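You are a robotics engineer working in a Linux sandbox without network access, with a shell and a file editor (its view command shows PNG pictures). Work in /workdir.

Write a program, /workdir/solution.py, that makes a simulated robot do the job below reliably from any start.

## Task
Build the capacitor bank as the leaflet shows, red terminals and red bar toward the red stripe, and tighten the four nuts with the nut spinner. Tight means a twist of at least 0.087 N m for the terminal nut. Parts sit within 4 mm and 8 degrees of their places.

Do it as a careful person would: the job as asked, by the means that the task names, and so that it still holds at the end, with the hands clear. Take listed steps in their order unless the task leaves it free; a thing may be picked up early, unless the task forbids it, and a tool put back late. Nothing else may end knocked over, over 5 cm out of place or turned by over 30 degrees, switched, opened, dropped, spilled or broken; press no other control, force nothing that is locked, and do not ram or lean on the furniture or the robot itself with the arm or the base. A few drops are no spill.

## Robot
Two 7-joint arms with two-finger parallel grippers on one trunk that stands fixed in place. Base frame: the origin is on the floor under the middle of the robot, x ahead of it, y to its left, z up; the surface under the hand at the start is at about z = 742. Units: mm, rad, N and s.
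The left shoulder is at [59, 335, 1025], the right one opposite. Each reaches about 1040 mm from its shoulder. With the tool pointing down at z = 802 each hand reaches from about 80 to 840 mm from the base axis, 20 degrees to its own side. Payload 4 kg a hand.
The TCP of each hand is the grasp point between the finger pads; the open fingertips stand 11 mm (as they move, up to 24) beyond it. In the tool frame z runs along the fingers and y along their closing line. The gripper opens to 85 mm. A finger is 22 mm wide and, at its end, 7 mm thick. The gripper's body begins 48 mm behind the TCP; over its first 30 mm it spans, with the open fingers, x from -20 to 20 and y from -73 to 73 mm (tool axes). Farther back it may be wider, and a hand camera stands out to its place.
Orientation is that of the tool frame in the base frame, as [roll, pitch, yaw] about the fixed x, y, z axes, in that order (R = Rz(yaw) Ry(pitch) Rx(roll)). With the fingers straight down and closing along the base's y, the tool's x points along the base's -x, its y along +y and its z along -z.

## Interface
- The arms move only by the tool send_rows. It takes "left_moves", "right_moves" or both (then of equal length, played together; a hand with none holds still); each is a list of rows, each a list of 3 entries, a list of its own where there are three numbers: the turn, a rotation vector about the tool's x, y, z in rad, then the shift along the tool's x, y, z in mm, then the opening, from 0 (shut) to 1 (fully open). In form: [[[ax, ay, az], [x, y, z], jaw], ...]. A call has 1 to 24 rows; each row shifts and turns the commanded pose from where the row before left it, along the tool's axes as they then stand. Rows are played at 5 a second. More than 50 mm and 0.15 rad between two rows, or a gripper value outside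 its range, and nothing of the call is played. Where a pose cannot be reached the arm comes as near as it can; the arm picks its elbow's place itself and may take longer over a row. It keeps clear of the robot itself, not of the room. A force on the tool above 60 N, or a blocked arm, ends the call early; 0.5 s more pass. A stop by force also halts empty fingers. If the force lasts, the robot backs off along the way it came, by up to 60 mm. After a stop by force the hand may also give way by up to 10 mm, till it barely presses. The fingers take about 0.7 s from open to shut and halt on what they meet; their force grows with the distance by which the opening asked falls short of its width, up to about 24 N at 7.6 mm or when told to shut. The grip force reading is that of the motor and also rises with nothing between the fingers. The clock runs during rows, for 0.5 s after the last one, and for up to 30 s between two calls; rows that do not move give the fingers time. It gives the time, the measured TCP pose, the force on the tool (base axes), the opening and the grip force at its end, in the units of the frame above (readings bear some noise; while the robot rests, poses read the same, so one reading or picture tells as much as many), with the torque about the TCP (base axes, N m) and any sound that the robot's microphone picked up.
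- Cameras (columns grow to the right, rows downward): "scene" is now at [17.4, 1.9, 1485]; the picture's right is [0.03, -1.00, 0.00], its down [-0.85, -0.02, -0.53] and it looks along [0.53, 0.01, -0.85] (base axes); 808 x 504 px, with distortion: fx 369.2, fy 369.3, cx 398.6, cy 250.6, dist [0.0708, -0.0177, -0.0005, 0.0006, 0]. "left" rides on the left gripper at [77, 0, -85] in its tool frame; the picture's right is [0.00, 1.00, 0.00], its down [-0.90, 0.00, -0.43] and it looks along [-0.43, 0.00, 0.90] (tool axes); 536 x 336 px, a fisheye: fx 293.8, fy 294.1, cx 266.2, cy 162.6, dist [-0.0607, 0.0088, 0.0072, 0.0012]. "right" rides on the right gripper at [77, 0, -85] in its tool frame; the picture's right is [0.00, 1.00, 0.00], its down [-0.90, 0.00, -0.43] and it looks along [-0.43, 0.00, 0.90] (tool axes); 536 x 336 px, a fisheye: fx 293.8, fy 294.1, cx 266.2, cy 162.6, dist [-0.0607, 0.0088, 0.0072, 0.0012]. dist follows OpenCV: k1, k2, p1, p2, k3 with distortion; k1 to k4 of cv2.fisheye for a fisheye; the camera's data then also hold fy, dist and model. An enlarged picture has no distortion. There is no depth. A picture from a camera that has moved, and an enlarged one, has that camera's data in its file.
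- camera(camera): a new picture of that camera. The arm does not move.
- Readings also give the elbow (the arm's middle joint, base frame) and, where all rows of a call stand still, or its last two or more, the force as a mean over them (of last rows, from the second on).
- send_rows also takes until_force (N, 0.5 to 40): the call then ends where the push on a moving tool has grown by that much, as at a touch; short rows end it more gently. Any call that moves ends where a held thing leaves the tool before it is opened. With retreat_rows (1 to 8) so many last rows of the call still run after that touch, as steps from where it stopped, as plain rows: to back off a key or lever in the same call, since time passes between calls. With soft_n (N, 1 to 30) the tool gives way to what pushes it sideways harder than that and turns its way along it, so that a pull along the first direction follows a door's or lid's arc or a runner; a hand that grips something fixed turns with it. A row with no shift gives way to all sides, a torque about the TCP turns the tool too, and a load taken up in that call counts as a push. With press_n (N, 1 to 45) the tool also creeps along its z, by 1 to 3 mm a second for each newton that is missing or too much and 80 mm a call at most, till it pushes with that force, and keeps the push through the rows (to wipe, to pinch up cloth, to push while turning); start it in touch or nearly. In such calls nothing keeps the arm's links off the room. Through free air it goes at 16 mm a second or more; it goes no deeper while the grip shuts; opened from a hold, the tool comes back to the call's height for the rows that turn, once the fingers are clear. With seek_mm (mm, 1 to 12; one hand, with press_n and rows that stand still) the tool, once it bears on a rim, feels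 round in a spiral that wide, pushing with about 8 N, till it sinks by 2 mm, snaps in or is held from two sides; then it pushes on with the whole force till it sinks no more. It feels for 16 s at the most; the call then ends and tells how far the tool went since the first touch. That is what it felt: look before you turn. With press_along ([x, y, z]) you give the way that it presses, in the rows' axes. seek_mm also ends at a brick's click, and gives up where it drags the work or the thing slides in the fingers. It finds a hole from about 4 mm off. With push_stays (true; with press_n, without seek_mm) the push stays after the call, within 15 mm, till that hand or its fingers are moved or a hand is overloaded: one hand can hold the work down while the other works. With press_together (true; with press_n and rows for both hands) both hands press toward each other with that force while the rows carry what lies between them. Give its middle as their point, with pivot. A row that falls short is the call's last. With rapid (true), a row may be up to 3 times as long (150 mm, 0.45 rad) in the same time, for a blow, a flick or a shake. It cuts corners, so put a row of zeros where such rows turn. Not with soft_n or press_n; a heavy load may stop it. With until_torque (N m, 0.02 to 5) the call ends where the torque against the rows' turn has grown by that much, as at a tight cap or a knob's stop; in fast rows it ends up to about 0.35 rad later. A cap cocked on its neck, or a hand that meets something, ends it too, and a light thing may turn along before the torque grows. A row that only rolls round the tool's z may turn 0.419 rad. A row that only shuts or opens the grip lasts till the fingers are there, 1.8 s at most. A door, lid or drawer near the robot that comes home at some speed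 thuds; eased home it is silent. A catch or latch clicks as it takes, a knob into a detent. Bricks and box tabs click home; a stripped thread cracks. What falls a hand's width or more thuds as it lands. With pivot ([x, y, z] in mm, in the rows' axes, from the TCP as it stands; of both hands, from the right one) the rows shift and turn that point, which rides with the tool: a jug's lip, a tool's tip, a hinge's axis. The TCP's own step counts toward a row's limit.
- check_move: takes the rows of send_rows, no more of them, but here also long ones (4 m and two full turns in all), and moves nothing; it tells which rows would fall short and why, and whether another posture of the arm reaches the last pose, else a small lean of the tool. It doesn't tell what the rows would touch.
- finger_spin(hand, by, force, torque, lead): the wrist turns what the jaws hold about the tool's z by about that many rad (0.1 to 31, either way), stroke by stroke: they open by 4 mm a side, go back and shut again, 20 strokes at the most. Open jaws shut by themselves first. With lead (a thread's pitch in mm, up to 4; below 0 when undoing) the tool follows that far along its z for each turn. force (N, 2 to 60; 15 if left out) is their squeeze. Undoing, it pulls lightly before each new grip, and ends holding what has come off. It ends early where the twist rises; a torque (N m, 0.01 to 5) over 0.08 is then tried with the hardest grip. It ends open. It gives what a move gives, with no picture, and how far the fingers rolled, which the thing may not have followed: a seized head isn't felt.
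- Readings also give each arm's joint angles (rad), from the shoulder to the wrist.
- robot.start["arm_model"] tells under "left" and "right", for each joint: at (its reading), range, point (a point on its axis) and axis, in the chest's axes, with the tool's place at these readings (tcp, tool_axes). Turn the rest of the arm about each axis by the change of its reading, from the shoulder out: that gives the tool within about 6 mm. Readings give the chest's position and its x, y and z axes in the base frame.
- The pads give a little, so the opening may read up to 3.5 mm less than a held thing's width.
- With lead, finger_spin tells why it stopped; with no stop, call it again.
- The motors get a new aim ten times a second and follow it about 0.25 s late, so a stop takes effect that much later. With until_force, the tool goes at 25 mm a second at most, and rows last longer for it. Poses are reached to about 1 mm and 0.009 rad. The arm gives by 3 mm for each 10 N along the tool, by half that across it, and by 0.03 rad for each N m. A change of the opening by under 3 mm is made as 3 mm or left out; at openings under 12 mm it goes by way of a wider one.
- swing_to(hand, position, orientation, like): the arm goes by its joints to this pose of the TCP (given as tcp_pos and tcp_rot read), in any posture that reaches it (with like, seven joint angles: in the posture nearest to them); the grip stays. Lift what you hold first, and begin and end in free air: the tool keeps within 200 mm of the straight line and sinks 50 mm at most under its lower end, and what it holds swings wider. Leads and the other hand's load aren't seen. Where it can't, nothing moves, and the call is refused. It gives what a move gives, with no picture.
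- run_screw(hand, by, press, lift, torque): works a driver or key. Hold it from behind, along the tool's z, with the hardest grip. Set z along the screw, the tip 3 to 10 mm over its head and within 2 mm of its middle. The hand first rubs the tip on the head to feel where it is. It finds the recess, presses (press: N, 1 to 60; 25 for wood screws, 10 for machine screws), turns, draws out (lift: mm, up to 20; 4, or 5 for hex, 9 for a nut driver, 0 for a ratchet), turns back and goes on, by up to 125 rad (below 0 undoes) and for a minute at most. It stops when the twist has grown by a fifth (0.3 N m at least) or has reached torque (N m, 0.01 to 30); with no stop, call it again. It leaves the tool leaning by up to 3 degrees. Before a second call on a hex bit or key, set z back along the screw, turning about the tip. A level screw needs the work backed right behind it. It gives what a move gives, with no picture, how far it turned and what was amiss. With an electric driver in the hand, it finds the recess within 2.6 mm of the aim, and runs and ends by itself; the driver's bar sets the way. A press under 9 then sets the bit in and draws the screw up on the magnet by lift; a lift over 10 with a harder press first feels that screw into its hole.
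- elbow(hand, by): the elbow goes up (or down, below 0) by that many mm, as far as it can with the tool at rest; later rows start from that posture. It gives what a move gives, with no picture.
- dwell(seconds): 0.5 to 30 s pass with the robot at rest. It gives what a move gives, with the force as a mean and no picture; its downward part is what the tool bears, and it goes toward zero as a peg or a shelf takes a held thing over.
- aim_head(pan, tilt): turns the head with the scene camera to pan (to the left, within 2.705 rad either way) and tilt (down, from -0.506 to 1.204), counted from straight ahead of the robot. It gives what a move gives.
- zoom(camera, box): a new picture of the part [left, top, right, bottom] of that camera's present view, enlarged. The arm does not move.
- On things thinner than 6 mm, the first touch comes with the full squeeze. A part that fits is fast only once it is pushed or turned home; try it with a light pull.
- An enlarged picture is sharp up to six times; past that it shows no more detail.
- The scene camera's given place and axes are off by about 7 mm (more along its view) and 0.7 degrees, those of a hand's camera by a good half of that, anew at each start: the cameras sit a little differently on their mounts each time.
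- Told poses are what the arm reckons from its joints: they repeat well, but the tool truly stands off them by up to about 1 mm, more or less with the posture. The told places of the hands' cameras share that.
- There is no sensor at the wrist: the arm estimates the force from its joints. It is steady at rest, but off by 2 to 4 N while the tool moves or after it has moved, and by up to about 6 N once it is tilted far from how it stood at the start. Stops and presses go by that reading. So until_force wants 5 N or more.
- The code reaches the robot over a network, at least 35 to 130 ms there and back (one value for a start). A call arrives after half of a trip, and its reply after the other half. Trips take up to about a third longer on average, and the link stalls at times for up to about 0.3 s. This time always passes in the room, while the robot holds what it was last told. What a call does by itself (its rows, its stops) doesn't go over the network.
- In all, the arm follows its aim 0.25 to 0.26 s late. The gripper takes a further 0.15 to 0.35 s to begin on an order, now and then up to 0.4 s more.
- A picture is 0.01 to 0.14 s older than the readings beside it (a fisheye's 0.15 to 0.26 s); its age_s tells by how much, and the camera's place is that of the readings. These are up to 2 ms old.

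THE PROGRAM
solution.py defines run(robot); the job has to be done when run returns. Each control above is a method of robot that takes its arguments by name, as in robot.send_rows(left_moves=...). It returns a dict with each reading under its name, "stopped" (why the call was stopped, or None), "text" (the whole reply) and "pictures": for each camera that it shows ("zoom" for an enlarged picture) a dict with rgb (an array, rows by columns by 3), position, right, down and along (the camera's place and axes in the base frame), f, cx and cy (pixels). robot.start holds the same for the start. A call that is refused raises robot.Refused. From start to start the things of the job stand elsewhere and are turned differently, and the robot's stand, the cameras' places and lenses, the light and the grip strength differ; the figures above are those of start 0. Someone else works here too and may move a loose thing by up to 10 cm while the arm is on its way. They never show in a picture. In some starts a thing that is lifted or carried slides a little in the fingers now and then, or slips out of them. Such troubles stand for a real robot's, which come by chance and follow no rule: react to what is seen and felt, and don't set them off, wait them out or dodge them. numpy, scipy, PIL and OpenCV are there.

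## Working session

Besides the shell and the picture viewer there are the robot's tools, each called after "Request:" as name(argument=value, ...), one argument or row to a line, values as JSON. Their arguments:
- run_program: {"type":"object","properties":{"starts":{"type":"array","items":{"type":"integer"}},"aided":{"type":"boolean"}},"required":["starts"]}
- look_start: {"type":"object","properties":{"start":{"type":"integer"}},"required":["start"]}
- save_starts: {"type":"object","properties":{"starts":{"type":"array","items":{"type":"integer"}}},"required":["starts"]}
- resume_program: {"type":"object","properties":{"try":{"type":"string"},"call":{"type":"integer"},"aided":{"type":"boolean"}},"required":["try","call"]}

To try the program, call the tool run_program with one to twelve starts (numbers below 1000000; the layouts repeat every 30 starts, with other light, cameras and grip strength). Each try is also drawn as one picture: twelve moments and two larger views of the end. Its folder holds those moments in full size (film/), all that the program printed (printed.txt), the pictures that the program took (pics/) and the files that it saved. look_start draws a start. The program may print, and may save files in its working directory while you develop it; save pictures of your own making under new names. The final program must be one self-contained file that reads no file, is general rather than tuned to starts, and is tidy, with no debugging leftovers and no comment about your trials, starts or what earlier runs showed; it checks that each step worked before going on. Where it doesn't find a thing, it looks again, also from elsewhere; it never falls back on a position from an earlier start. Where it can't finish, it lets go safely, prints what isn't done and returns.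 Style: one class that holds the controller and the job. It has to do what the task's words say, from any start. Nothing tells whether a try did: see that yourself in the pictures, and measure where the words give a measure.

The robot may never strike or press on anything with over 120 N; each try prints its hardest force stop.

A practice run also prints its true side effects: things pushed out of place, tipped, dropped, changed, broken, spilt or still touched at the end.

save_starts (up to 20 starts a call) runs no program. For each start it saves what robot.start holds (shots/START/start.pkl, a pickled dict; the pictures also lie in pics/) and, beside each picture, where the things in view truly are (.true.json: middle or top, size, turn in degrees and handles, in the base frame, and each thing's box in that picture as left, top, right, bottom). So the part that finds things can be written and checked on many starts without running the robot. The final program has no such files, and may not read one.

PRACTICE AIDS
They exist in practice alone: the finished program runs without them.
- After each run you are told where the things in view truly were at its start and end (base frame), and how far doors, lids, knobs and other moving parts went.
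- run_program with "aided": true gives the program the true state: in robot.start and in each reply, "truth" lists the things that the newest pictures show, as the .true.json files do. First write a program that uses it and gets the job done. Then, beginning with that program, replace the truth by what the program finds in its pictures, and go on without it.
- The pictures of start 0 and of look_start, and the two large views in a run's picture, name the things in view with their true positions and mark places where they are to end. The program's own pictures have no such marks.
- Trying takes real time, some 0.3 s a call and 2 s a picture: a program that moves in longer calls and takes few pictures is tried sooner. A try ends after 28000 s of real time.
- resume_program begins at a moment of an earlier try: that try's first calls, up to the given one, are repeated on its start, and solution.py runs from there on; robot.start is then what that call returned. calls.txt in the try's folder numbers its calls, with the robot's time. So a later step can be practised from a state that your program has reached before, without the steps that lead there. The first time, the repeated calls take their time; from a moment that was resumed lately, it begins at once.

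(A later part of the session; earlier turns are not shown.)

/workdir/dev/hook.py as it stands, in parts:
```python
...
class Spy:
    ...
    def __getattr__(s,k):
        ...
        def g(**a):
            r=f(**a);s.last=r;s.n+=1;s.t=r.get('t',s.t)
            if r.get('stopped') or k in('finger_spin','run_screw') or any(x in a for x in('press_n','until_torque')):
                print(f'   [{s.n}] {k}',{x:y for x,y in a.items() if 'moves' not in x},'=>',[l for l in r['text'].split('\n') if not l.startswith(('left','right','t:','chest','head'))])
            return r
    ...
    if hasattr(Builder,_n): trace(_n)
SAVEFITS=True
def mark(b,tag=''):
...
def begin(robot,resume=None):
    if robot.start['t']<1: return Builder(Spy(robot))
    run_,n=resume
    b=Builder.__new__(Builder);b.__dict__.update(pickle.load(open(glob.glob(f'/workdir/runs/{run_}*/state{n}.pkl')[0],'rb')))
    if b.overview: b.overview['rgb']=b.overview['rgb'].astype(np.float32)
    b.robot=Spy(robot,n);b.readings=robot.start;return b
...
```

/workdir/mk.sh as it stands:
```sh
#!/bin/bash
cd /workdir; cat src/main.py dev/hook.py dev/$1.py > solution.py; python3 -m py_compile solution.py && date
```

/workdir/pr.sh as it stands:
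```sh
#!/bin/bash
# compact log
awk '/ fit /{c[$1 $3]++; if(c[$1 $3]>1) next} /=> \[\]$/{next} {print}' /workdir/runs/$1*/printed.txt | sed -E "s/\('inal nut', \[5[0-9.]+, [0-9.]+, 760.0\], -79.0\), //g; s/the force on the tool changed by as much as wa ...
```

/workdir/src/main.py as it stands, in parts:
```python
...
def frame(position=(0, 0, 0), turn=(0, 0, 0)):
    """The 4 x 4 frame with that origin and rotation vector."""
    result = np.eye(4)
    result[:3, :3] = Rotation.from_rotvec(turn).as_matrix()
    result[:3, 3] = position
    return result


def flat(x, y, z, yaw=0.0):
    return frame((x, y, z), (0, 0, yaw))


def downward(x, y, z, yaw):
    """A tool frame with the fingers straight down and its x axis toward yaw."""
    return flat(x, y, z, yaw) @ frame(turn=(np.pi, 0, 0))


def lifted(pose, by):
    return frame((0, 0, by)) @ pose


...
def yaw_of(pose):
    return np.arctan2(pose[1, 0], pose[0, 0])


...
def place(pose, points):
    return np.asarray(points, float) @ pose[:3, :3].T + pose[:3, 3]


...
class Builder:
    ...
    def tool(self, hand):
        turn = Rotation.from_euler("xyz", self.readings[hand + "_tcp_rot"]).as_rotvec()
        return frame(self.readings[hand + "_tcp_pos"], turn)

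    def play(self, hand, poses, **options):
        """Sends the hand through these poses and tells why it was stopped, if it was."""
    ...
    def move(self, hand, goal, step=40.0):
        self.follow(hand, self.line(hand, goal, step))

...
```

```bash
cd /workdir; ./pr.sh 014 400 | grep -v "send_rows\| lower left" | sed -E "s/the torque grew by the amount asked; the commanded pose is now the measured one/TORQUE/; s/ \[\]$//; s/q7 [-0-9.]+ //; s/\.0([],)])/\1/g; s/  +/ /g; s/roll //" | grep -v " out tip"
```

```text
 [376] fit nut q=0.87 (425.7 83.2 841.3 | 0.0 0.0 27.4) d=(-0.2 0.5 0.1 | 0.0 0.0 1.1)
 [380] fit spinner q=0.63 (427.1 82.4 1005.5 | -90.5 89.5 -66) d=(0.1 0.1 0.4 | 0.0 0.1 -0.1)
[380 t653] check_hold left -> True
tip [ -0.14 0.16 194.37]
[381 t657] --- 0 over tip [-0.25 0.48 2.66] 2.60 F [-0.6, 0.3, 0.6] T [-0.09, -0.18, -0.06] [([426, 83, 843], 26), -93]
[382 t658] down tip [-0.75 0.48 -0.24] 2.60 F [-0.7, 0, 1.9] T [-0.16, -0.18, 0] [([426, 83, 843], 26), -93] ["stopped in row 3 (left hand): FORCE"]
[383 t666] turned tip [ 0.86 0.86 -10.14] -2.64 F [-0.7, 1.4, 5.1] T [-0.17, 0.1, -0.1] [([426, 84, 842], 129), -93]
[386 t674] --- 1 over tip [-1.42 -0.56 1.57] 2.59 F [-0.2, -0.5, 0.1] T [-0.07, 0, -0.02] [([426, 83, 842], 129), -93]
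[387 t675] down tip [-1.17 -0.89 -0.94] 2.60 F [-0.1, -0.1, 1.4] T [-0.08, 0.11, -0.13] [([426, 83, 842], 129), -93] ["stopped in row 3 (left hand): FORCE"]
[388 t684] turned tip [ 1.7 0.72 -1.73] -2.63 F [-0.5, 0.4, 2.5] T [-0.21, 0.05, -0.11] [([425, 84, 841], -99), -93]
[391 t692] --- 2 over tip [-0.73 -0.12 2.06] 2.60 F [0.4, 0.6, 0.4] T [-0.18, 0.12, 0.01] [([425, 84, 841], -99), -93]
[392 t694] down tip [ 1.33 0.03 -1.64] 2.60 F [0, 0, 2.5] T [-0.1, -0.1, -0.13] [([425, 84, 841], -99), -93] ["stopped in row 3 (left hand): FORCE"]
[393 t706] turned tip [ -0.58 0.37 -10.14] -2.63 F [0.9, 0.4, 1.4] T [-0.2, -0.31, -0.11] [([425, 83, 841], 9), -93]
[396 t714] --- 3 over tip [ 1.11 -1.88 2.57] 2.61 F [-0.7, 0.2, -0.3] T [-0.04, -0.08, -0.15] [([425, 83, 841], 9), -93]
[397 t715] down tip [ 1.75 -0.57 -2.34] 2.60 F [-0.6, 0.2, 0.6] T [-0.12, -0.16, -0.07] [([425, 83, 841], 9), -93] ["stopped in row 4 (left hand): FORCE"]
[398 t724] turned tip [ -0.83 0.69 -10.34] -2.64 F [1.9, -0.3, 2.4] T [0.07, -0.13, -0.02] [([425, 84, 840], 129), -93]
[401 t731] --- 4 over tip [-0.84 -0.86 1.56] 2.60 F [0.1, 1.1, 1.2] T [-0.31, 0.01, -0.01] [([425, 84, 840], 129), -93]
[402 t733] down tip [-1.13 -1.17 -3.13] 2.60 F [-0.3, 0.9, 2.8] T [-0.41, 0.03, -0.07] [([425, 84, 840], 129), -93] ["stopped in row 4 (left hand): FORCE"]
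[403 t741] turned tip [ 1.7 0.92 -3.53] -2.64 F [-0.9, -0.4, 3.2] T [-0.32, -0.15, -0.1] [([425, 84, 839], -83), -93]
[406 t748] --- 5 over tip [ 0.63 -0.66 2.57] 2.60 F [0.3, -0.6, -1.2] T [0.04, 0.01, -0.11] [([425, 84, 839], -81), -93]
[407 t750] down tip [ 0.48 -0.3 -3.44] 2.60 F [-0.5, 0, 1.9] T [-0.12, -0.14, -0.07] [([425, 84, 839], -81), -93] ["stopped in row 3 (left hand): FORCE"]
[408 t758] turned tip [ -0.58 1.05 -10.24] -2.64 F [-0.4, 0.4, 4.5] T [-0.13, -0.16, -0.03] [([425, 84, 839], 9), -93]
[411 t766] --- 6 over tip [-0.07 0.23 3.06] 2.60 F [-0.9, 1, -0.4] T [-0.2, -0.14, -0.04] [([425, 84, 839], 9), -93]
[412 t767] down tip [ 0.43 -0.57 -4.34] 2.60 F [-1.1, 0.4, 2.4] T [-0.1, -0.11, -0.08] [([425, 84, 839], 9), -93] ["stopped in row 4 (left hand): FORCE"]
[413 t772] turned tip [-1.04 0.43 -4.54] 0.85 F [-0.9, 0.6, 3] T [-0.11, -0.09, -0.11] [([425, 84, 838], -60), -93]
[414 t777] turned tip [-0.99 -0.26 -4.64] -0.89 F [-1.7, 0.2, 3.9] T [-0.2, -0.1, -0.13] [([425, 84, 838], -129), -93]
[415 t783] turned tip [ 0.76 -0.94 -4.84] -2.63 F [-1.2, 0.2, 3.2] T [0.02, 0.17, -0.07] [([425, 84, 838], 160), -93]
[418 t790] --- 7 over tip [-0.11 -0.38 2.86] 2.60 F [-1, -0.2, 0.7] T [-0.07, -0.1, -0.13] [([425, 84, 838], 161), -93]
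[419 t792] down tip [ 0.21 0.09 -4.94] 2.60 F [-1.5, 0.3, 2.3] T [-0.06, -0.2, -0.15] [([425, 84, 838], 161), -93] ["stopped in row 4 (left hand): FORCE"]
[420 t798] turned tip [ -1.19 0.8 -10.03] 0.86 F [-0.4, -0.2, 2.4] T [-0.07, 0.08, -0.08] [([425, 84, 838], 89), -93]
[421 t803] turned tip [ 0.36 1.18 -10.14] -0.89 F [-1.1, 2.8, 3.3] T [0.04, -0.13, -0.15] [([426, 84, 837], -11), -93]
[422 t808] turned tip [ 0.35 1.19 -10.03] -1.71 F [0.5, 1.1, 0.5] T [-0.21, 0.08, -0.11] [([426, 84, 837], -60), -93] ['stopped in row 12 (left hand): TORQUE']
[423 t809] dwell tip [ 0.49 1.19 -10.04] -1.72 F [0.4, 0.8, -0.1] T [-0.23, 0.06, -0.12] [([426, 84, 837], -60), -93]
[424 t810] more 0.04 tip [ 0.6 1.22 -10.03] -1.75 F [0.7, 1.5, 0.5] T [-0.02, -0.04, 0.06] [([426, 84, 837], -60), -93]
[425 t811] more 0.08 tip [ 0.94 1.65 -9.93] -1.80 F [0.7, 2.5, 0.2] T [0.01, -0.01, 0.09] [([426, 84, 838], -62), -93]
[426 t811] more 0.12 tip [ 0.46 1.36 -9.94] -1.83 F [1.2, 4.1, 0] T [0.16, -0.26, 0.17] [([426, 84, 838], -64), -93]
[427 t812] more 0.16 tip [ 0.41 0.45 -9.74] -1.87 F [1.9, 4.2, 0.4] T [0.13, -0.13, -0.02] [([426, 84, 838], -66), -93]
[428 t813] more 0.20 tip [ 0.41 0.2 -9.34] -1.91 F [1.2, 3.8, 1.9] T [0.37, -0.25, 0.06] [([426, 84, 838], -69), -93]
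[429 t814] more 0.24 tip [-0.03 0.24 -9.34] -1.96 F [1.3, 3.8, 2.6] T [0.32, -0.14, 0.07] [([426, 84, 838], -71), -93]
[430 t814] more 0.28 tip [-0.25 0.1 -9.84] -1.99 F [1.1, 4.1, 3.9] T [0.32, -0.15, 0.09] [([426, 84, 838], -73), -93]
[431 t815] more 0.32 tip [-0.32 0.32 -9.84] -2.04 F [0.5, 4, 4.2] T [0.42, -0.25, 0.15] [([426, 84, 838], -76), -93]
 truth [('mp plate', [434, 51, 756], -93), ('inal nut', [425, 83, 837], -72), ('inal nut', [444, 19, 843], 19), (' spinner', [398, 68, 986], 120)]
 [440] fit nut q=0.95 (443.4 18.9 841.2 | 0.0 0.0 18.6) d=(-1.2 0.6 0.0 | 0.0 0.0 -2.2)
 [444] fit spinner q=0.55 (444.6 18.2 1004.0 | -83.4 89.4 -64) d=(0.9 -0.4 -0.6 | -0.0 -0.1 -0.3)
[444 t838] check_hold left -> True
tip [ -1.6 -0.16 198.36]
[445 t842] --- 0 over tip [-1.42 -0.76 2.62] 2.60 F [-0.7, 0, 0.6] T [-0.06, -0.11, -0.12] [([444, 19, 843], 19), -93]
[446 t844] down tip [-0.58 0.09 -3.89] 2.60 F [0.2, 0.5, 0.8] T [-0.12, 0, -0.08] [([444, 19, 843], 19), -93] ["stopped in row 4 (left hand): FORCE"]
[447 t853] turned tip [ 1.62 0.14 -4.38] -2.64 F [-0.5, 1.1, 3.4] T [-0.21, -0.12, -0.04] [([444, 19, 842], 173), -93]
[450 t860] --- 1 over tip [-0.94 -0.11 3.31] 2.60 F [-1, 1.1, -0.5] T [-0.24, -0.21, 0.07] [([444, 19, 842], 174), -93]
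[451 t862] down tip [-0.04 0.69 -4.59] 2.60 F [-1, 1.3, 1.1] T [-0.11, -0.19, 0] [([444, 19, 842], 174), -93] ["stopped in row 4 (left hand): FORCE"]
[452 t871] turned tip [ 0.55 -0.22 -5.18] -2.65 F [-1, -0.2, 0.7] T [-0.1, -0.14, -0.09] [([444, 19, 841], -70), -93]
[455 t878] --- 2 over tip [-0.35 -0.21 2.41] 2.60 F [-0.2, 1.5, -0.3] T [-0.3, -0.03, 0.01] [([444, 19, 841], -70), -93]
[456 t880] down tip [ 0.36 -0.41 -5.39] 2.60 F [-1.3, 1.1, 2.2] T [-0.24, -0.19, -0.01] [([444, 19, 841], -70), -93] ["stopped in row 4 (left hand): FORCE"]
[457 t888] turned tip [-0.06 -0.33 -5.98] -2.63 F [0.9, 0.5, 3.5] T [-0.3, 0.09, -0.12] [([444, 19, 841], 66), -93]
[460 t896] --- 3 over tip [0.25 0.8 1.61] 2.60 F [-0.8, 0.3, 0] T [-0.21, -0.13, -0.14] [([444, 18, 841], 67), -93]
[461 t897] down tip [ 0.71 0.57 -5.99] 2.60 F [-1, 0.1, 2] T [-0.06, -0.13, 0.07] [([444, 19, 841], 67), -93] ["stopped in row 4 (left hand): FORCE"]
[462 t906] turned tip [ 0.1 -1.77 -6.48] -2.63 F [-1.6, 0.9, 2.6] T [-0.37, -0.23, -0.01] [([444, 18, 840], -128), -93]
[465 t913] --- 4 over tip [0.01 0.1 2.51] 2.59 F [-0.9, 0.6, -0.1] T [-0.28, -0.21, -0.05] [([444, 18, 840], -128), -93]
[466 t915] down tip [ 0.24 0.47 -6.49] 2.60 F [-0.1, 0, 0.7] T [-0.04, 0.07, 0.02] [([444, 18, 840], -128), -93] ["stopped in row 4 (left hand): FORCE"]
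[467 t923] turned tip [-0.33 -1.31 -7.09] -2.64 F [-0.9, 0.3, 4.4] T [-0.23, -0.06, 0.07] [([444, 18, 839], -11), -93]
[470 t931] --- 5 over tip [1.02 0.27 2.42] 2.60 F [-1.7, -0.9, 0.5] T [0.05, -0.39, -0.15] [([444, 18, 839], -10), -93]
[471 t932] down tip [-0.61 -0.25 -7.39] 2.61 F [-0.8, 0.3, 1.6] T [-0.1, -0.11, 0.1] [([444, 18, 839], -10), -93] ["stopped in row 4 (left hand): FORCE"]
[472 t941] turned tip [ 0.71 0.31 -7.59] -2.64 F [-0.6, 0.2, 1.3] T [-0.19, -0.08, -0.15] [([444, 18, 839], 129), -93]
[475 t949] --- 6 over tip [-0.33 1.32 2.31] 2.60 F [-1.2, 0.2, -0.4] T [-0.2, -0.24, -0.15] [([444, 18, 839], 129), -93]
[476 t950] down tip [-0.59 0.61 -7.7 ] 2.60 F [0, 0.2, 2.4] T [-0.23, 0.06, -0.07] [([444, 18, 839], 129), -93] ["stopped in row 4 (left hand): FORCE"]
[477 t955] turned tip [ 0.15 0.1 -7.8 ] 0.85 F [-1.5, 0.2, 2.4] T [-0.15, -0.12, 0] [([444, 18, 839], 56), -93]
[478 t960] turned tip [ 1.54 -0.15 -7.99] -0.88 F [0, 1.7, 1.2] T [-0.37, 0.02, 0.01] [([444, 18, 839], 12), -93]
[479 t964] turned tip [-1.31 -1.22 -8.19] -2.63 F [-0.6, -0.5, 1.6] T [-0.18, -0.07, 0.01] [([444, 18, 838], -47), -93]
[482 t972] --- 7 over tip [ 1.07 -0.08 3.12] 2.60 F [-1, 1, -0.3] T [-0.32, -0.23, -0.13] [([444, 18, 838], -47), -93]
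[483 t974] down tip [ 0.18 -0.25 -8.29] 2.60 F [-1.3, 0.6, 1.2] T [-0.1, -0.14, -0.04] [([444, 18, 838], -47), -93] ["stopped in row 4 (left hand): FORCE"]
[484 t978] turned tip [ 0.67 1.78 -8.5 ] 0.85 F [0, -0.2, 1.5] T [-0.12, -0.35, -0.08] [([444, 18, 838], -118), -93]
[485 t984] turned tip [-0.28 -0.54 -8.59] -0.89 F [-1.6, 0.8, 1] T [-0.25, -0.18, -0.06] [([444, 18, 838], 179), -93]
[486 t989] turned tip [ 0.08 -1.23 -8.59] -2.62 F [-1.2, -1.9, 3.3] T [-0.03, -0.18, 0] [([444, 18, 838], 122), -93]
[489 t997] --- 8 over tip [0.07 0.73 1.31] 2.60 F [-1.6, 0.2, 0.3] T [-0.23, -0.18, -0.05] [([444, 18, 838], 122), -93]
[490 t998] down tip [-0.8 -1.28 -8.58] 2.60 F [-1.3, 0.9, 4.3] T [-0.22, 0, -0.11] [([444, 18, 838], 122), -93]
[491 t1005] turned tip [ 0.77 1.98 -8.8 ] 0.85 F [-0.4, 0.8, 2.5] T [-0.19, 0.05, -0.08] [([444, 18, 838], 45), -93]
[492 t1010] turned tip [ 0.76 0.24 -8.99] -0.43 F [-1.2, -0.1, 2.1] T [-0.05, -0.24, -0.22] [([444, 18, 837], -8), -93] ['stopped in row 16 (left hand): TORQUE']
[493 t1012] dwell tip [ 0.47 -0.05 -8.99] -0.43 F [-1.3, 0.1, 1.9] T [-0.05, -0.19, -0.21] [([444, 18, 837], -8), -93]
[494 t1012] more 0.04 tip [ 0.84 0.22 -8.99] -0.47 F [-0.9, -0.8, 1.8] T [0.04, -0.16, -0.19] [([444, 18, 837], -8), -93]
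[495 t1013] more 0.08 tip [-0.69 -0.93 -8.89] -0.51 F [-0.7, 0.1, 1.1] T [-0.26, -0.2, -0.12] [([444, 18, 837], -8), -93]
[496 t1014] more 0.12 tip [-0.33 -0.37 -8.99] -0.55 F [-0.6, -0.4, 1.2] T [-0.36, -0.03, -0.05] [([444, 18, 837], -8), -93]
 truth [('mp plate', [434, 51, 756], -93), ('inal nut', [425, 83, 837], -71), ('inal nut', [444, 19, 837], -8), (' spinner', [451, -9, 992], 171)]
```

```bash
cd /workdir; cat >> dev/hook.py <<'E'
def ticket():
    for i in range(99):
        try: os.close(os.open(f'/workdir/dev/tickets/{i}',os.O_CREAT|os.O_EXCL));return i
        except FileExistsError: pass
def tr(b):
    t=b.readings.get('truth') or [];t=t.get('things',t) if isinstance(t,dict) else t
    sh={'capacitor clamp plate':'P','brown stud capacitor':'C','cream insulating barrier':'B','red bus bar':'r','blue bus bar':'b','terminal nut':'n','nut spinner':'s'}
    return ' '.join('%s(%d,%d,%d|%d)'%(sh[x['name']],*x['centre'],x.get('yaw',0)) for x in t if x['name'] in sh and (x['name']!='terminal nut' or x['centre'][2]>800))
def said(b): return [l[:60] for l in b.readings['text'].split('\n') if not l.startswith(('left','right','t:','chest','head'))]
E
sed -i "s/if r.get('stopped') or k in('finger_spin','run_screw') or any(x in a for x in('press_n','until_torque')):/if not QUIET and (r.get('stopped') or k in('finger_spin','run_screw') or any(x in a for x in('seek_mm',))):/; s/^SAVEFITS=True/SAVEFITS=True;QUIET=False/" dev/hook.py
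sed -i 's/echo x//; s/python3 -m py_compile/rm -rf dev\/tickets; mkdir dev\/tickets; python3 -m py_compile/' mk.sh
cat > dev/x5.py <<'E'
QUIET=True
def run(robot):
    b=begin(robot,('012',371));h='left';P=(4,15,25)[ticket()%3];out=open('log.txt','w')
    try:
        T=b.tool(h);ax=frame((-.14,.16,194.37));T0=downward(0,0,0,yaw_of(T));T0[:3,3]=(425.7,83.2,place(T,ax[:3,3])[2])-T0[:3,:3]@ax[:3,3]
        at=lambda a:lifted(T0,b.tool(h)[2,3]-T0[2,3])@ax@flat(0,0,0,a)@inv(ax)
        print('press',P,file=out)
        for a in np.r_[0,0,.1,.2,.3,.4,np.arange(.5,1.9,.05)]:
            b.play(h,[at(a)]*2,press_n=P);r=b.readings
            print('%.2f'%a,'F',r[h+'_force'],'T',r[h+'_wrist_torque'],'tip',(place(b.tool(h),ax[:3,3])-(425.7,83.2,836)).round(1),tr(b),said(b) or '',file=out)
        b.play(h,[at(a-.1)]*2,press_n=3);b.move(h,lifted(b.tool(h),25),5);print(tr(b),file=out)
    except Exception: traceback.print_exc(file=sys.stdout)
E
./mk.sh x5
```

```text
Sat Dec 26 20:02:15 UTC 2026
```

Request:
resume_program(
  try="014_start43",
  call=421,
  aided=true,
)

```text
start 43: the program ran to its end; ended at 838 s after 36 calls; force stops 0; side effects: kb driver is still touched; picture: runs/015_start43/film.png
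truly, at the start (base frame, mm): capacitor clamp plate middle [434.0, 52.0, 756.0], turned -93.0 degrees; brown stud capacitor middle [418.0, 186.0, 790.0], turned 77.0 degrees; brown stud capacitor middle [463.0, -147.0, 790.0], turned -149.0 degrees; cream insulating barrier middle [293.0, 33.0, 753.0], turned 124.0 degrees; red bus bar middle [586.0, -70.0, 755.0], turned 146.0 degrees; blue bus bar middle [396.0, -147.0, 755.0], turned 79.0 degrees; terminal nut middle [539.0, 168.0, 760.0], turned -79.0 degrees; terminal nut middle [547.0, 127.0, 760.0], turned -79.0 degrees; terminal nut middle [555.0, 86.0, 760.0], turned -79.0 degrees; terminal nut middle [563.0, 44.0, 760.0], turned -79.0 degrees; wooden peg holder middle [551.0, 106.0, 752.0], turned -79.0 degrees; nut spinner middle [506.0, -262.0, 757.0], turned 13.0 degrees; capacitor bank leaflet middle [756.0, 58.0, 874.0], turned -94.0 degrees; yellow test lead middle [395.0, -423.0, 744.0]; green test lead middle [285.0, -423.0, 744.0]
truly, at the end (base frame, mm): capacitor clamp plate middle [434.0, 49.0, 756.0], turned -94.0 degrees; brown stud capacitor middle [433.0, 19.0, 795.0], turned -98.0 degrees; brown stud capacitor middle [437.0, 84.0, 800.0], turned -107.0 degrees; cream insulating barrier middle [434.0, 56.0, 845.0], turned 82.0 degrees; red bus bar middle [422.0, 61.0, 853.0], turned -99.0 degrees; blue bus bar middle [446.0, 51.0, 851.0], turned 86.0 degrees; terminal nut middle [443.0, 19.0, 843.0], turned 20.0 degrees; nut spinner middle [425.0, 84.0, 976.0], turned 87.0 degrees; wooden peg holder middle [551.0, 106.0, 752.0], turned -79.0 degrees; capacitor bank leaflet middle [756.0, 58.0, 874.0], turned -94.0 degrees; yellow test lead middle [395.0, -423.0, 744.0]; yellow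 banana plug middle [372.0, -572.0, 748.0], turned -91.0 degrees; yellow banana plug middle [417.0, -572.0, 748.0], turned -90.0 degrees; green test lead middle [285.0, -423.0, 744.0]; green banana plug middle [307.0, -572.0, 748.0], turned -90.0 degrees
```

Request:
resume_program(
  try="014_start43",
  call=421,
  aided=true,
)

```text
start 43: the program ran to its end; ended at 838 s after 36 calls; force stops 0; side effects: kb driver is still touched; picture: runs/016_start43/film.png
truly, at the start (base frame, mm): capacitor clamp plate middle [434.0, 52.0, 756.0], turned -93.0 degrees; brown stud capacitor middle [418.0, 186.0, 790.0], turned 77.0 degrees; brown stud capacitor middle [463.0, -147.0, 790.0], turned -149.0 degrees; cream insulating barrier middle [293.0, 33.0, 753.0], turned 124.0 degrees; red bus bar middle [586.0, -70.0, 755.0], turned 146.0 degrees; blue bus bar middle [396.0, -147.0, 755.0], turned 79.0 degrees; terminal nut middle [539.0, 168.0, 760.0], turned -79.0 degrees; terminal nut middle [547.0, 127.0, 760.0], turned -79.0 degrees; terminal nut middle [555.0, 86.0, 760.0], turned -79.0 degrees; terminal nut middle [563.0, 44.0, 760.0], turned -79.0 degrees; wooden peg holder middle [551.0, 106.0, 752.0], turned -79.0 degrees; nut spinner middle [506.0, -262.0, 757.0], turned 13.0 degrees; capacitor bank leaflet middle [756.0, 58.0, 874.0], turned -94.0 degrees; yellow test lead middle [395.0, -423.0, 744.0]; green test lead middle [285.0, -423.0, 744.0]
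truly, at the end (base frame, mm): capacitor clamp plate middle [435.0, 51.0, 756.0], turned -93.0 degrees; brown stud capacitor middle [433.0, 20.0, 795.0], turned -97.0 degrees; brown stud capacitor middle [437.0, 82.0, 795.0], turned -100.0 degrees; cream insulating barrier middle [435.0, 52.0, 838.0], turned 86.0 degrees; red bus bar middle [424.0, 53.0, 846.0], turned -93.0 degrees; blue bus bar middle [447.0, 51.0, 846.0], turned 87.0 degrees; terminal nut middle [444.0, 19.0, 843.0], turned 21.0 degrees; terminal nut middle [555.0, 86.0, 760.0], turned -79.0 degrees; terminal nut middle [563.0, 44.0, 760.0], turned -79.0 degrees; nut spinner middle [425.0, 82.0, 974.0], turned 88.0 degrees; wooden peg holder middle [551.0, 106.0, 752.0], turned -79.0 degrees; capacitor bank leaflet middle [756.0, 58.0, 874.0], turned -94.0 degrees; yellow test lead middle [395.0, -423.0, 744.0]; yellow banana plug middle [372.0, -572.0, 748.0], turned -91.0 degrees; yellow banana plug middle [417.0, -572.0, 748.0], turned -90.0 degrees; green test lead middle [285.0, -423.0, 744.0]
```

```bash
cd /workdir; for r in 015 016; do sed -E 's/ B\([^)]*\)//; s/ n\(444[^)]*\)//; s/([PCrb])\(([0-9]+),([0-9]+),[0-9]+/\1(\2,\3/g; s/ s\([^|]*/ s(/' runs/$r*/log.txt; done; grep -n "rel plate" runs/009*/printed.txt
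```

```text
press 4
0.00 F [-1.2, 3.5, 4.0] T [0.15, -0.01, -0.1] tip [ 0.4  1.  -0.1] P(435,51|-93) C(434,20|-97) C(437,82|-101) r(424,53|-94) b(446,49|87) n(426,84,837|-11) s(|-174) 
0.00 F [-1.2, 2.4, 3.6] T [0.29, -0.05, -0.09] tip [0.1 0.5 0.2] P(435,51|-93) C(434,20|-97) C(437,82|-101) r(424,52|-93) b(446,49|87) n(426,84,838|-11) s(|-178) 
0.10 F [-1.5, 3.2, 2.6] T [0.28, -0.21, -0.04] tip [-0.3  0.3  0.1] P(435,51|-93) C(434,20|-97) C(437,82|-101) r(424,52|-93) b(446,49|87) n(426,83,838|-17) s(|-177) 
0.20 F [-2.2, 1.8, 2.9] T [0.41, -0.12, -0.1] tip [-0.2 -0.3  0.1] P(435,51|-93) C(434,20|-97) C(437,82|-101) r(424,52|-93) b(446,49|87) n(426,83,838|-22) s(|178) 
0.30 F [-0.2, 1.9, 0.7] T [0.19, -0.03, 0.01] tip [-0.2 -0.3  0.1] P(435,51|-93) C(434,20|-97) C(437,82|-101) r(424,52|-94) b(446,49|87) n(426,84,838|-28) s(|163) 
0.40 F [-1.3, 0.8, 2.8] T [0.24, -0.09, -0.05] tip [-0.4 -0.4  0. ] P(435,51|-93) C(433,20|-97) C(437,82|-101) r(424,52|-93) b(446,50|87) n(426,84,837|-33) s(|161) 
0.50 F [-1.8, 1.2, 3.7] T [0.29, 0.12, 0.11] tip [-0.2 -0.3  0. ] P(435,51|-93) C(433,20|-97) C(437,82|-101) r(424,52|-94) b(446,49|87) n(426,84,837|-39) s(|152) 
0.55 F [-1.7, 1.9, 0.9] T [0.08, -0.02, -0.01] tip [-0.3 -0.4  0. ] P(435,51|-93) C(433,20|-97) C(437,82|-101) r(424,52|-94) b(446,49|87) n(426,84,837|-42) s(|151) 
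0.60 F [-1.5, 3.2, 3.2] T [0.2, 0.22, 0.06] tip [ 0.3 -0.1  0. ] P(435,51|-93) C(433,20|-97) C(437,82|-102) r(424,52|-94) b(446,49|86) n(426,84,838|-44) s(|147) 
0.65 F [-1.3, 1.4, 3.5] T [0.21, 0.16, 0.03] tip [-0.   0.2  0.1] P(435,51|-93) C(433,20|-97) C(437,82|-102) r(424,53|-95) b(446,50|86) n(427,84,838|-48) n(443,19,843|21) s(|146) 
0.70 F [-0.3, 1.8, 1.7] T [-0.06, 0.03, 0.02] tip [0.3 0.2 0. ] P(435,51|-93) C(433,20|-97) C(437,82|-102) r(424,53|-95) b(446,50|86) n(427,84,838|-50) n(443,19,843|21) s(|136) 
0.75 F [-1.2, 1.1, 1.9] T [0.39, -0.07, 0.04] tip [0.2 0.2 0.3] P(435,51|-93) C(433,20|-97) C(437,82|-103) r(424,53|-95) b(446,49|85) n(427,84,838|-53) n(443,19,843|21) s(|133) 
0.80 F [-1.2, 0.8, 3.9] T [0.32, -0.08, -0.06] tip [0.4 0.6 0.1] P(435,51|-93) C(433,20|-97) C(437,82|-103) r(424,53|-95) b(446,50|85) n(427,84,838|-56) n(443,19,843|21) s(|136) 
0.85 F [-0.6, 2.8, 3.5] T [0.52, -0.05, 0.02] tip [0.3 0.8 0. ] P(435,51|-93) C(433,20|-97) C(437,82|-103) r(423,53|-95) b(446,49|85) n(426,84,838|-59) n(443,19,843|21) s(|131) 
0.90 F [-0.2, 3.3, 3.8] T [0.36, -0.01, 0.03] tip [-0.3 -0.2  0.4] P(435,51|-93) C(432,20|-98) C(437,81|-103) r(423,52|-96) b(446,49|85) n(426,84,838|-62) n(442,18,843|20) s(|129) 
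0.95 F [-1.0, 2.3, 3.7] T [0.52, -0.16, 0.02] tip [-0.4 -0.1  0.4] P(435,51|-93) C(432,20|-98) C(437,81|-103) r(423,52|-96) b(445,49|85) n(426,84,838|-64) n(442,19,843|20) s(|128) 
1.00 F [-0.4, 2.7, 3.5] T [0.47, 0.04, -0.06] tip [0.1 0.  0.5] P(435,51|-93) C(432,20|-98) C(437,81|-104) r(423,53|-96) b(446,49|84) n(427,84,838|-67) n(442,19,843|20) s(|120) 
1.05 F [-0.7, 3.7, 2.2] T [0.37, -0.11, 0.1] tip [ 0.6 -0.2  0.6] P(435,51|-93) C(432,20|-98) C(437,81|-104) r(423,53|-97) b(446,49|84) n(427,84,838|-70) n(442,19,843|20) s(|122) 
1.10 F [0.1, 2.4, 2.6] T [0.35, -0.18, 0.08] tip [0.2 0.6 0.2] P(435,51|-93) C(432,20|-97) C(437,81|-104) r(423,53|-97) b(445,49|84) n(427,84,838|-73) n(441,19,843|21) s(|114) 
1.15 F [0.5, 2.6, 3.6] T [0.55, 0.09, 0.19] tip [0.2 0.5 0.2] P(435,51|-93) C(432,20|-97) C(437,81|-104) r(423,53|-97) b(445,49|84) n(427,84,838|-76) n(441,19,844|21) s(|112) 
1.20 F [0.3, 3.0, 3.6] T [0.63, 0.01, 0.14] tip [0.3 0.6 0.2] P(435,51|-93) C(432,20|-97) C(437,81|-104) r(423,53|-97) b(445,49|84) n(427,84,838|-79) n(441,19,844|21) s(|110) 
1.25 F [0.0, 2.4, 2.2] T [0.73, -0.1, 0.18] tip [0.3 0.4 0.3] P(435,51|-93) C(432,20|-97) C(437,81|-105) r(423,53|-97) b(445,49|83) n(427,84,838|-82) n(441,19,844|21) s(|106) 
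1.30 F [0.7, 3.7, 2.4] T [0.7, -0.13, 0.13] tip [-0.1  0.7  0.2] P(435,51|-93) C(431,20|-97) C(437,81|-105) r(422,53|-97) b(445,49|83) n(427,84,838|-85) n(441,19,844|21) s(|102) 
1.35 F [1.3, 4.2, 2.5] T [0.71, -0.09, 0.13] tip [-0.1  0.3  0.3] P(435,51|-93) C(431,20|-97) C(437,81|-105) r(423,53|-98) b(445,49|83) n(427,84,838|-87) n(440,19,844|21) s(|103) 
1.40 F [1.0, 4.0, 2.2] T [0.68, -0.19, 0.17] tip [-0.4  0.4  0.6] P(435,51|-93) C(431,20|-97) C(437,81|-105) r(422,53|-98) b(445,49|83) n(427,84,838|-90) n(440,19,844|21) s(|99) 
1.45 F [-0.1, 5.2, 4.0] T [0.61, -0.13, 0.07] tip [-0.2  0.1  0.7] P(435,51|-93) C(431,20|-97) C(437,81|-106) r(422,53|-98) b(445,49|83) n(427,84,838|-93) n(440,19,844|21) s(|96) 
1.50 F [-0.1, 5.9, 3.4] T [0.56, -0.09, 0.03] tip [0.1 0.3 0.9] P(435,51|-93) C(431,20|-97) C(437,81|-107) r(422,53|-100) b(445,49|81) n(427,84,838|-96) n(439,20,845|21) s(|87) 
1.55 F [0.5, 5.4, 4.0] T [0.6, 0.09, 0.19] tip [0.8 0.6 1. ] P(435,51|-93) C(430,20|-97) C(437,81|-108) r(422,53|-101) b(444,49|80) n(428,84,838|-99) n(438,20,845|21) s(|85) 
1.60 F [1.6, 5.4, 2.3] T [0.66, -0.23, 0.19] tip [ 0.6 -0.3  1.1] P(435,50|-93) C(430,20|-98) C(437,80|-109) r(422,53|-101) b(444,48|80) n(428,84,838|-102) n(437,19,845|20) s(|83) 
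1.65 F [1.3, 4.6, 3.9] T [0.74, -0.21, 0.14] tip [ 0.7 -0.   1.1] P(435,50|-93) C(430,20|-98) C(438,80|-109) r(422,53|-101) b(444,48|79) n(428,84,838|-105) n(437,19,845|20) s(|79) 
1.70 F [2.1, 3.8, 3.5] T [0.7, -0.36, 0.21] tip [ 0.4 -0.7  0.9] P(434,49|-94) C(429,19|-98) C(437,79|-109) r(422,52|-102) b(444,47|79) n(428,83,838|-108) n(437,19,845|20) s(|72) 
1.75 F [1.3, 4.7, 2.1] T [0.54, -0.28, 0.26] tip [ 0.4 -0.6  0.9] P(434,49|-94) C(429,19|-98) C(437,79|-109) r(422,52|-102) b(444,47|79) n(428,83,838|-110) n(437,19,845|20) s(|69) 
1.80 F [1.7, 5.2, 3.2] T [0.31, -0.46, 0.16] tip [ 0.3 -0.5  0.8] P(434,49|-94) C(429,19|-98) C(438,79|-110) r(422,52|-102) b(444,47|79) n(428,83,838|-113) n(437,19,845|20) s(|72) 
1.85 F [2.1, 4.9, 3.8] T [0.26, -0.44, 0.2] tip [ 0.4 -0.5  0.9] P(434,49|-94) C(429,19|-98) C(437,79|-110) r(422,52|-102) b(444,47|79) n(428,83,838|-116) n(436,18,845|20) s(|66) 
P(434,49|-94) C(433,19|-98) C(437,84|-107) r(422,61|-99) b(446,51|86) n(427,91,842|-113) n(443,19,843|20) s(|87)
press 15
0.00 F [-1.5, 3.7, 12.3] T [0.22, 0.14, -0.06] tip [ 0.5  0.8 -0.2] P(435,51|-93) C(434,20|-97) C(437,82|-102) r(424,53|-94) b(446,49|87) s(|-177) 
0.00 F [-1.9, 3.8, 12.9] T [0.21, 0.2, -0.06] tip [ 0.6  0.6 -0.2] P(435,51|-93) C(434,20|-97) C(437,82|-101) r(424,53|-94) b(446,49|87) s(|-178) 
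0.10 F [-2.3, 4.5, 13.5] T [0.09, -0.01, -0.07] tip [ 0.4 -0.7 -0.1] P(435,51|-93) C(434,20|-97) C(437,82|-101) r(424,53|-94) b(446,49|87) s(|177) 
0.20 F [-2.3, 2.9, 13.5] T [0.27, 0.01, -0.08] tip [ 0.1 -0.8  0. ] P(435,51|-93) C(433,20|-97) C(437,82|-101) r(424,53|-94) b(446,49|87) s(|167) 
0.30 F [-0.9, 2.7, 12.9] T [0.11, 0.06, -0.07] tip [ 0.4 -0.9  0. ] P(435,51|-93) C(433,20|-97) C(437,82|-101) r(424,53|-94) b(446,49|87) s(|161) 
0.40 F [-1.8, 0.1, 12.6] T [-0.02, -0.01, -0.03] tip [-0.1 -0.6  0. ] P(435,51|-93) C(433,20|-97) C(437,82|-102) r(424,53|-94) b(446,50|87) s(|156) 
0.50 F [-1.7, 1.2, 15.3] T [0.17, -0.03, 0.12] tip [ 0.2 -0.7 -0.1] P(435,51|-93) C(433,20|-97) C(437,82|-102) r(424,53|-94) b(446,49|87) s(|153) 
0.55 F [-0.7, 1.2, 12.3] T [-0.03, -0.09, 0.06] tip [-0.3 -0.7 -0.3] P(435,51|-93) C(433,20|-97) C(437,82|-102) r(424,53|-94) b(446,50|86) s(|149) 
0.60 F [-0.7, 1.9, 14.7] T [-0.13, 0.08, 0.08] tip [-0.3 -0.5  0. ] P(435,51|-93) C(433,20|-97) C(437,82|-102) r(424,53|-94) b(446,50|86) s(|143) 
0.65 F [-0.4, 0.1, 13.1] T [-0.1, 0.11, 0.03] tip [-0.1 -0.6  0.1] P(435,51|-93) C(433,20|-97) C(437,82|-102) r(424,53|-94) b(446,50|86) s(|143) 
0.70 F [-0.7, 1.0, 13.7] T [-0.19, 0.33, 0.0] tip [-0.3 -0.4  0. ] P(435,51|-93) C(433,20|-97) C(437,82|-102) r(424,53|-94) b(446,50|86) s(|135) 
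0.75 F [-1.2, -0.7, 12.9] T [-0.07, 0.1, 0.03] tip [-0.4 -0.5  0. ] P(435,51|-93) C(433,20|-97) C(437,82|-102) r(423,53|-95) b(446,50|86) n(443,19,843|21) s(|133) 
0.80 F [-2.1, -1.5, 13.4] T [-0.15, 0.15, -0.04] tip [-0.4 -0.   0. ] P(435,51|-93) C(433,20|-97) C(437,82|-102) r(423,53|-95) b(446,50|86) n(443,19,843|21) s(|137) 
0.85 F [-2.0, -0.1, 13.1] T [-0.19, 0.2, 0.07] tip [-0.1  0.   0.1] P(435,51|-93) C(433,20|-98) C(437,82|-103) r(423,53|-95) b(446,50|85) n(443,19,843|20) s(|126) 
0.90 F [-1.0, -1.0, 12.9] T [-0.11, 0.12, 0.0] tip [-0.2  0.2  0.1] P(435,51|-93) C(432,20|-98) C(437,82|-103) r(423,53|-96) b(446,50|85) n(443,19,843|20) s(|126) 
0.95 F [-1.7, -1.7, 12.9] T [0.13, 0.06, 0.11] tip [ 0.   0.8 -0.1] P(435,51|-93) C(432,20|-98) C(437,82|-103) r(423,54|-96) b(445,50|85) n(442,19,843|20) s(|125) 
1.00 F [-1.6, -1.0, 13.0] T [0.05, 0.22, -0.04] tip [-0.1  1.  -0.1] P(435,51|-93) C(432,20|-98) C(437,82|-103) r(423,54|-96) b(445,50|85) n(442,19,843|20) s(|121) 
1.05 F [-2.0, 1.6, 13.2] T [0.03, 0.21, 0.09] tip [ 0.1  0.8 -0.1] P(435,51|-93) C(432,21|-98) C(437,82|-103) r(423,54|-96) b(445,50|84) n(442,19,843|20) s(|114) 
1.10 F [-1.8, 1.7, 14.7] T [0.29, 0.08, 0.12] tip [-0.1  0.9 -0.1] P(435,51|-93) C(432,21|-97) C(437,82|-103) r(423,54|-96) b(445,50|84) n(442,19,843|20) s(|114) 
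1.15 F [-1.2, 1.4, 12.8] T [0.29, 0.27, 0.06] tip [ 0.1  0.7 -0.1] P(435,51|-93) C(432,21|-97) C(437,82|-103) r(423,54|-96) b(445,50|84) n(442,19,843|21) s(|115) 
1.20 F [-1.4, 1.9, 14.6] T [0.51, 0.35, 0.12] tip [-0.1  0.7  0. ] P(435,51|-93) C(432,21|-97) C(437,82|-104) r(423,54|-96) b(445,50|84) n(442,19,843|21) s(|105) 
1.25 F [-2.6, 2.7, 16.0] T [0.7, 0.18, 0.1] tip [0.4 0.8 0. ] P(435,51|-93) C(432,21|-97) C(437,82|-104) r(423,54|-96) b(445,50|84) n(442,19,843|21) s(|109) 
1.30 F [-1.2, 3.4, 14.1] T [0.41, 0.13, 0.11] tip [0.4 0.8 0.1] P(435,51|-93) C(432,21|-97) C(437,82|-104) r(423,53|-96) b(445,50|84) n(442,19,843|21) s(|102) 
1.35 F [-0.8, 3.5, 14.1] T [0.49, 0.31, 0.18] tip [-0.2  0.9 -0.1] P(435,51|-93) C(432,21|-97) C(437,82|-104) r(423,53|-96) b(445,50|84) n(442,19,843|21) s(|104) 
1.40 F [-1.0, 4.8, 13.8] T [0.47, 0.19, 0.24] tip [-0.   0.8  0.1] P(435,51|-93) C(432,20|-97) C(437,82|-104) r(423,53|-96) b(445,50|84) n(442,19,843|21) s(|97) 
1.45 F [-1.5, 5.3, 13.5] T [0.49, 0.04, 0.17] tip [-0.   0.7  0.1] P(435,51|-93) C(432,20|-97) C(437,82|-104) r(423,53|-97) b(445,50|84) n(442,19,843|21) s(|99) 
1.50 F [-2.1, 6.3, 13.9] T [0.37, 0.24, 0.25] tip [0.2 0.7 0. ] P(435,51|-93) C(432,20|-97) C(437,82|-104) r(423,53|-97) b(445,50|84) n(442,19,843|21) s(|93) 
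1.55 F [-1.7, 5.3, 14.3] T [0.53, 0.1, 0.26] tip [0.1 1.  0.1] P(435,51|-93) C(432,20|-97) C(437,82|-104) r(423,53|-97) b(445,50|84) n(442,19,843|21) s(|92) 
1.60 F [-1.5, 6.0, 14.1] T [0.69, 0.08, 0.29] tip [0.  0.5 0.1] P(435,51|-93) C(432,20|-97) C(437,82|-104) r(423,53|-97) b(445,49|84) n(441,19,843|21) s(|89) 
1.65 F [-1.1, 4.9, 14.8] T [1.09, 0.04, 0.17] tip [ 0.   0.2 -0.1] P(435,51|-93) C(432,20|-97) C(437,82|-104) r(423,53|-97) b(445,49|84) n(441,19,843|21) s(|85) 
1.70 F [-1.3, 4.4, 13.4] T [0.85, -0.03, 0.24] tip [ 0.1 -0.1 -0.1] P(435,51|-93) C(432,20|-97) C(437,82|-104) r(423,53|-97) b(445,49|84) n(441,19,843|21) s(|85) 
1.75 F [-1.8, 5.4, 12.2] T [0.75, -0.06, 0.33] tip [0.3 0.  0. ] P(435,51|-93) C(432,20|-97) C(437,82|-104) r(423,53|-97) b(445,49|84) n(441,19,844|21) s(|83) 
1.80 F [-1.7, 6.8, 14.1] T [0.67, -0.07, 0.32] tip [0.2 0.1 0. ] P(435,51|-93) C(432,20|-97) C(437,82|-104) r(423,53|-97) b(445,49|84) n(441,19,844|21) s(|81) 
1.85 F [-1.5, 6.1, 14.1] T [0.66, -0.01, 0.13] tip [ 1.  -0.3  0. ] P(435,51|-93) C(432,20|-97) C(437,82|-104) r(423,53|-97) b(445,49|83) n(441,19,844|21) s(|78) 
P(435,51|-93) C(433,20|-97) C(437,82|-100) r(424,53|-93) b(447,51|87) s(|88)
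28:rel plate (-31.7 0.1 5.4 | 0.0 0.0 -0.5)
49:rel plate (31.3 0.3 5.0 | 0.0 0.0 -0.7)
72:rel plate (1.7 0.9 85.6 | 0.0 0.0 -179.6)
95:rel plate (0.4 -9.5 91.3 | 0.0 0.0 -0.2)
118:rel plate (0.5 11.6 92.2 | 0.0 0.0 179.4)
```

```bash
cd /workdir; ls -l --time-style=full-iso runs/014*/ | awk '{print $7,$9}' | sort | sed -n '1,6p;$p' ; ls -l --time-style=full-iso runs/014*/*.jpg | awk '{print $7,$9}' | sed -n '1p;$p'; sed -n '1,3p' runs/014*/calls.txt; ls runs/014*/pics | wc -l; du -sh runs; df -h . | tail -1; python3 - <<'E'
import cv2,glob,numpy as np
f=sorted(glob.glob('/workdir/runs/014*/s*.png'));print(f)
cv2.imwrite('/tmp/a.png',np.hstack([cv2.resize(cv2.imread(x),(380,380)) for x in f]))
E
```

```text
 
00:00:00.000000000 calls.txt
00:00:00.000000000 film.png
19:40:04.812328282 solution.py
19:40:23.268706542 f0376_nut.jpg
19:40:23.274826288 f0376_nut.pkl
20:00:03.972653518 film
19:40:23.268706542 runs/014_start43/f0376_nut.jpg
19:50:17.210587646 runs/014_start43/f0444_spinnerbbbbbbbbbbbb.jpg
1 1.9 s send_rows
2 14.6 s swing_to
3 17.5 s send_rows
16
768M	runs
/dev/vda        252G  2.2G   79G   3% /
['/workdir/runs/014_start43/s0378_socket.png', '/workdir/runs/014_start43/s0435_end.png', '/workdir/runs/014_start43/s0442_socket.png', '/workdir/runs/014_start43/s0500_end.png']
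```

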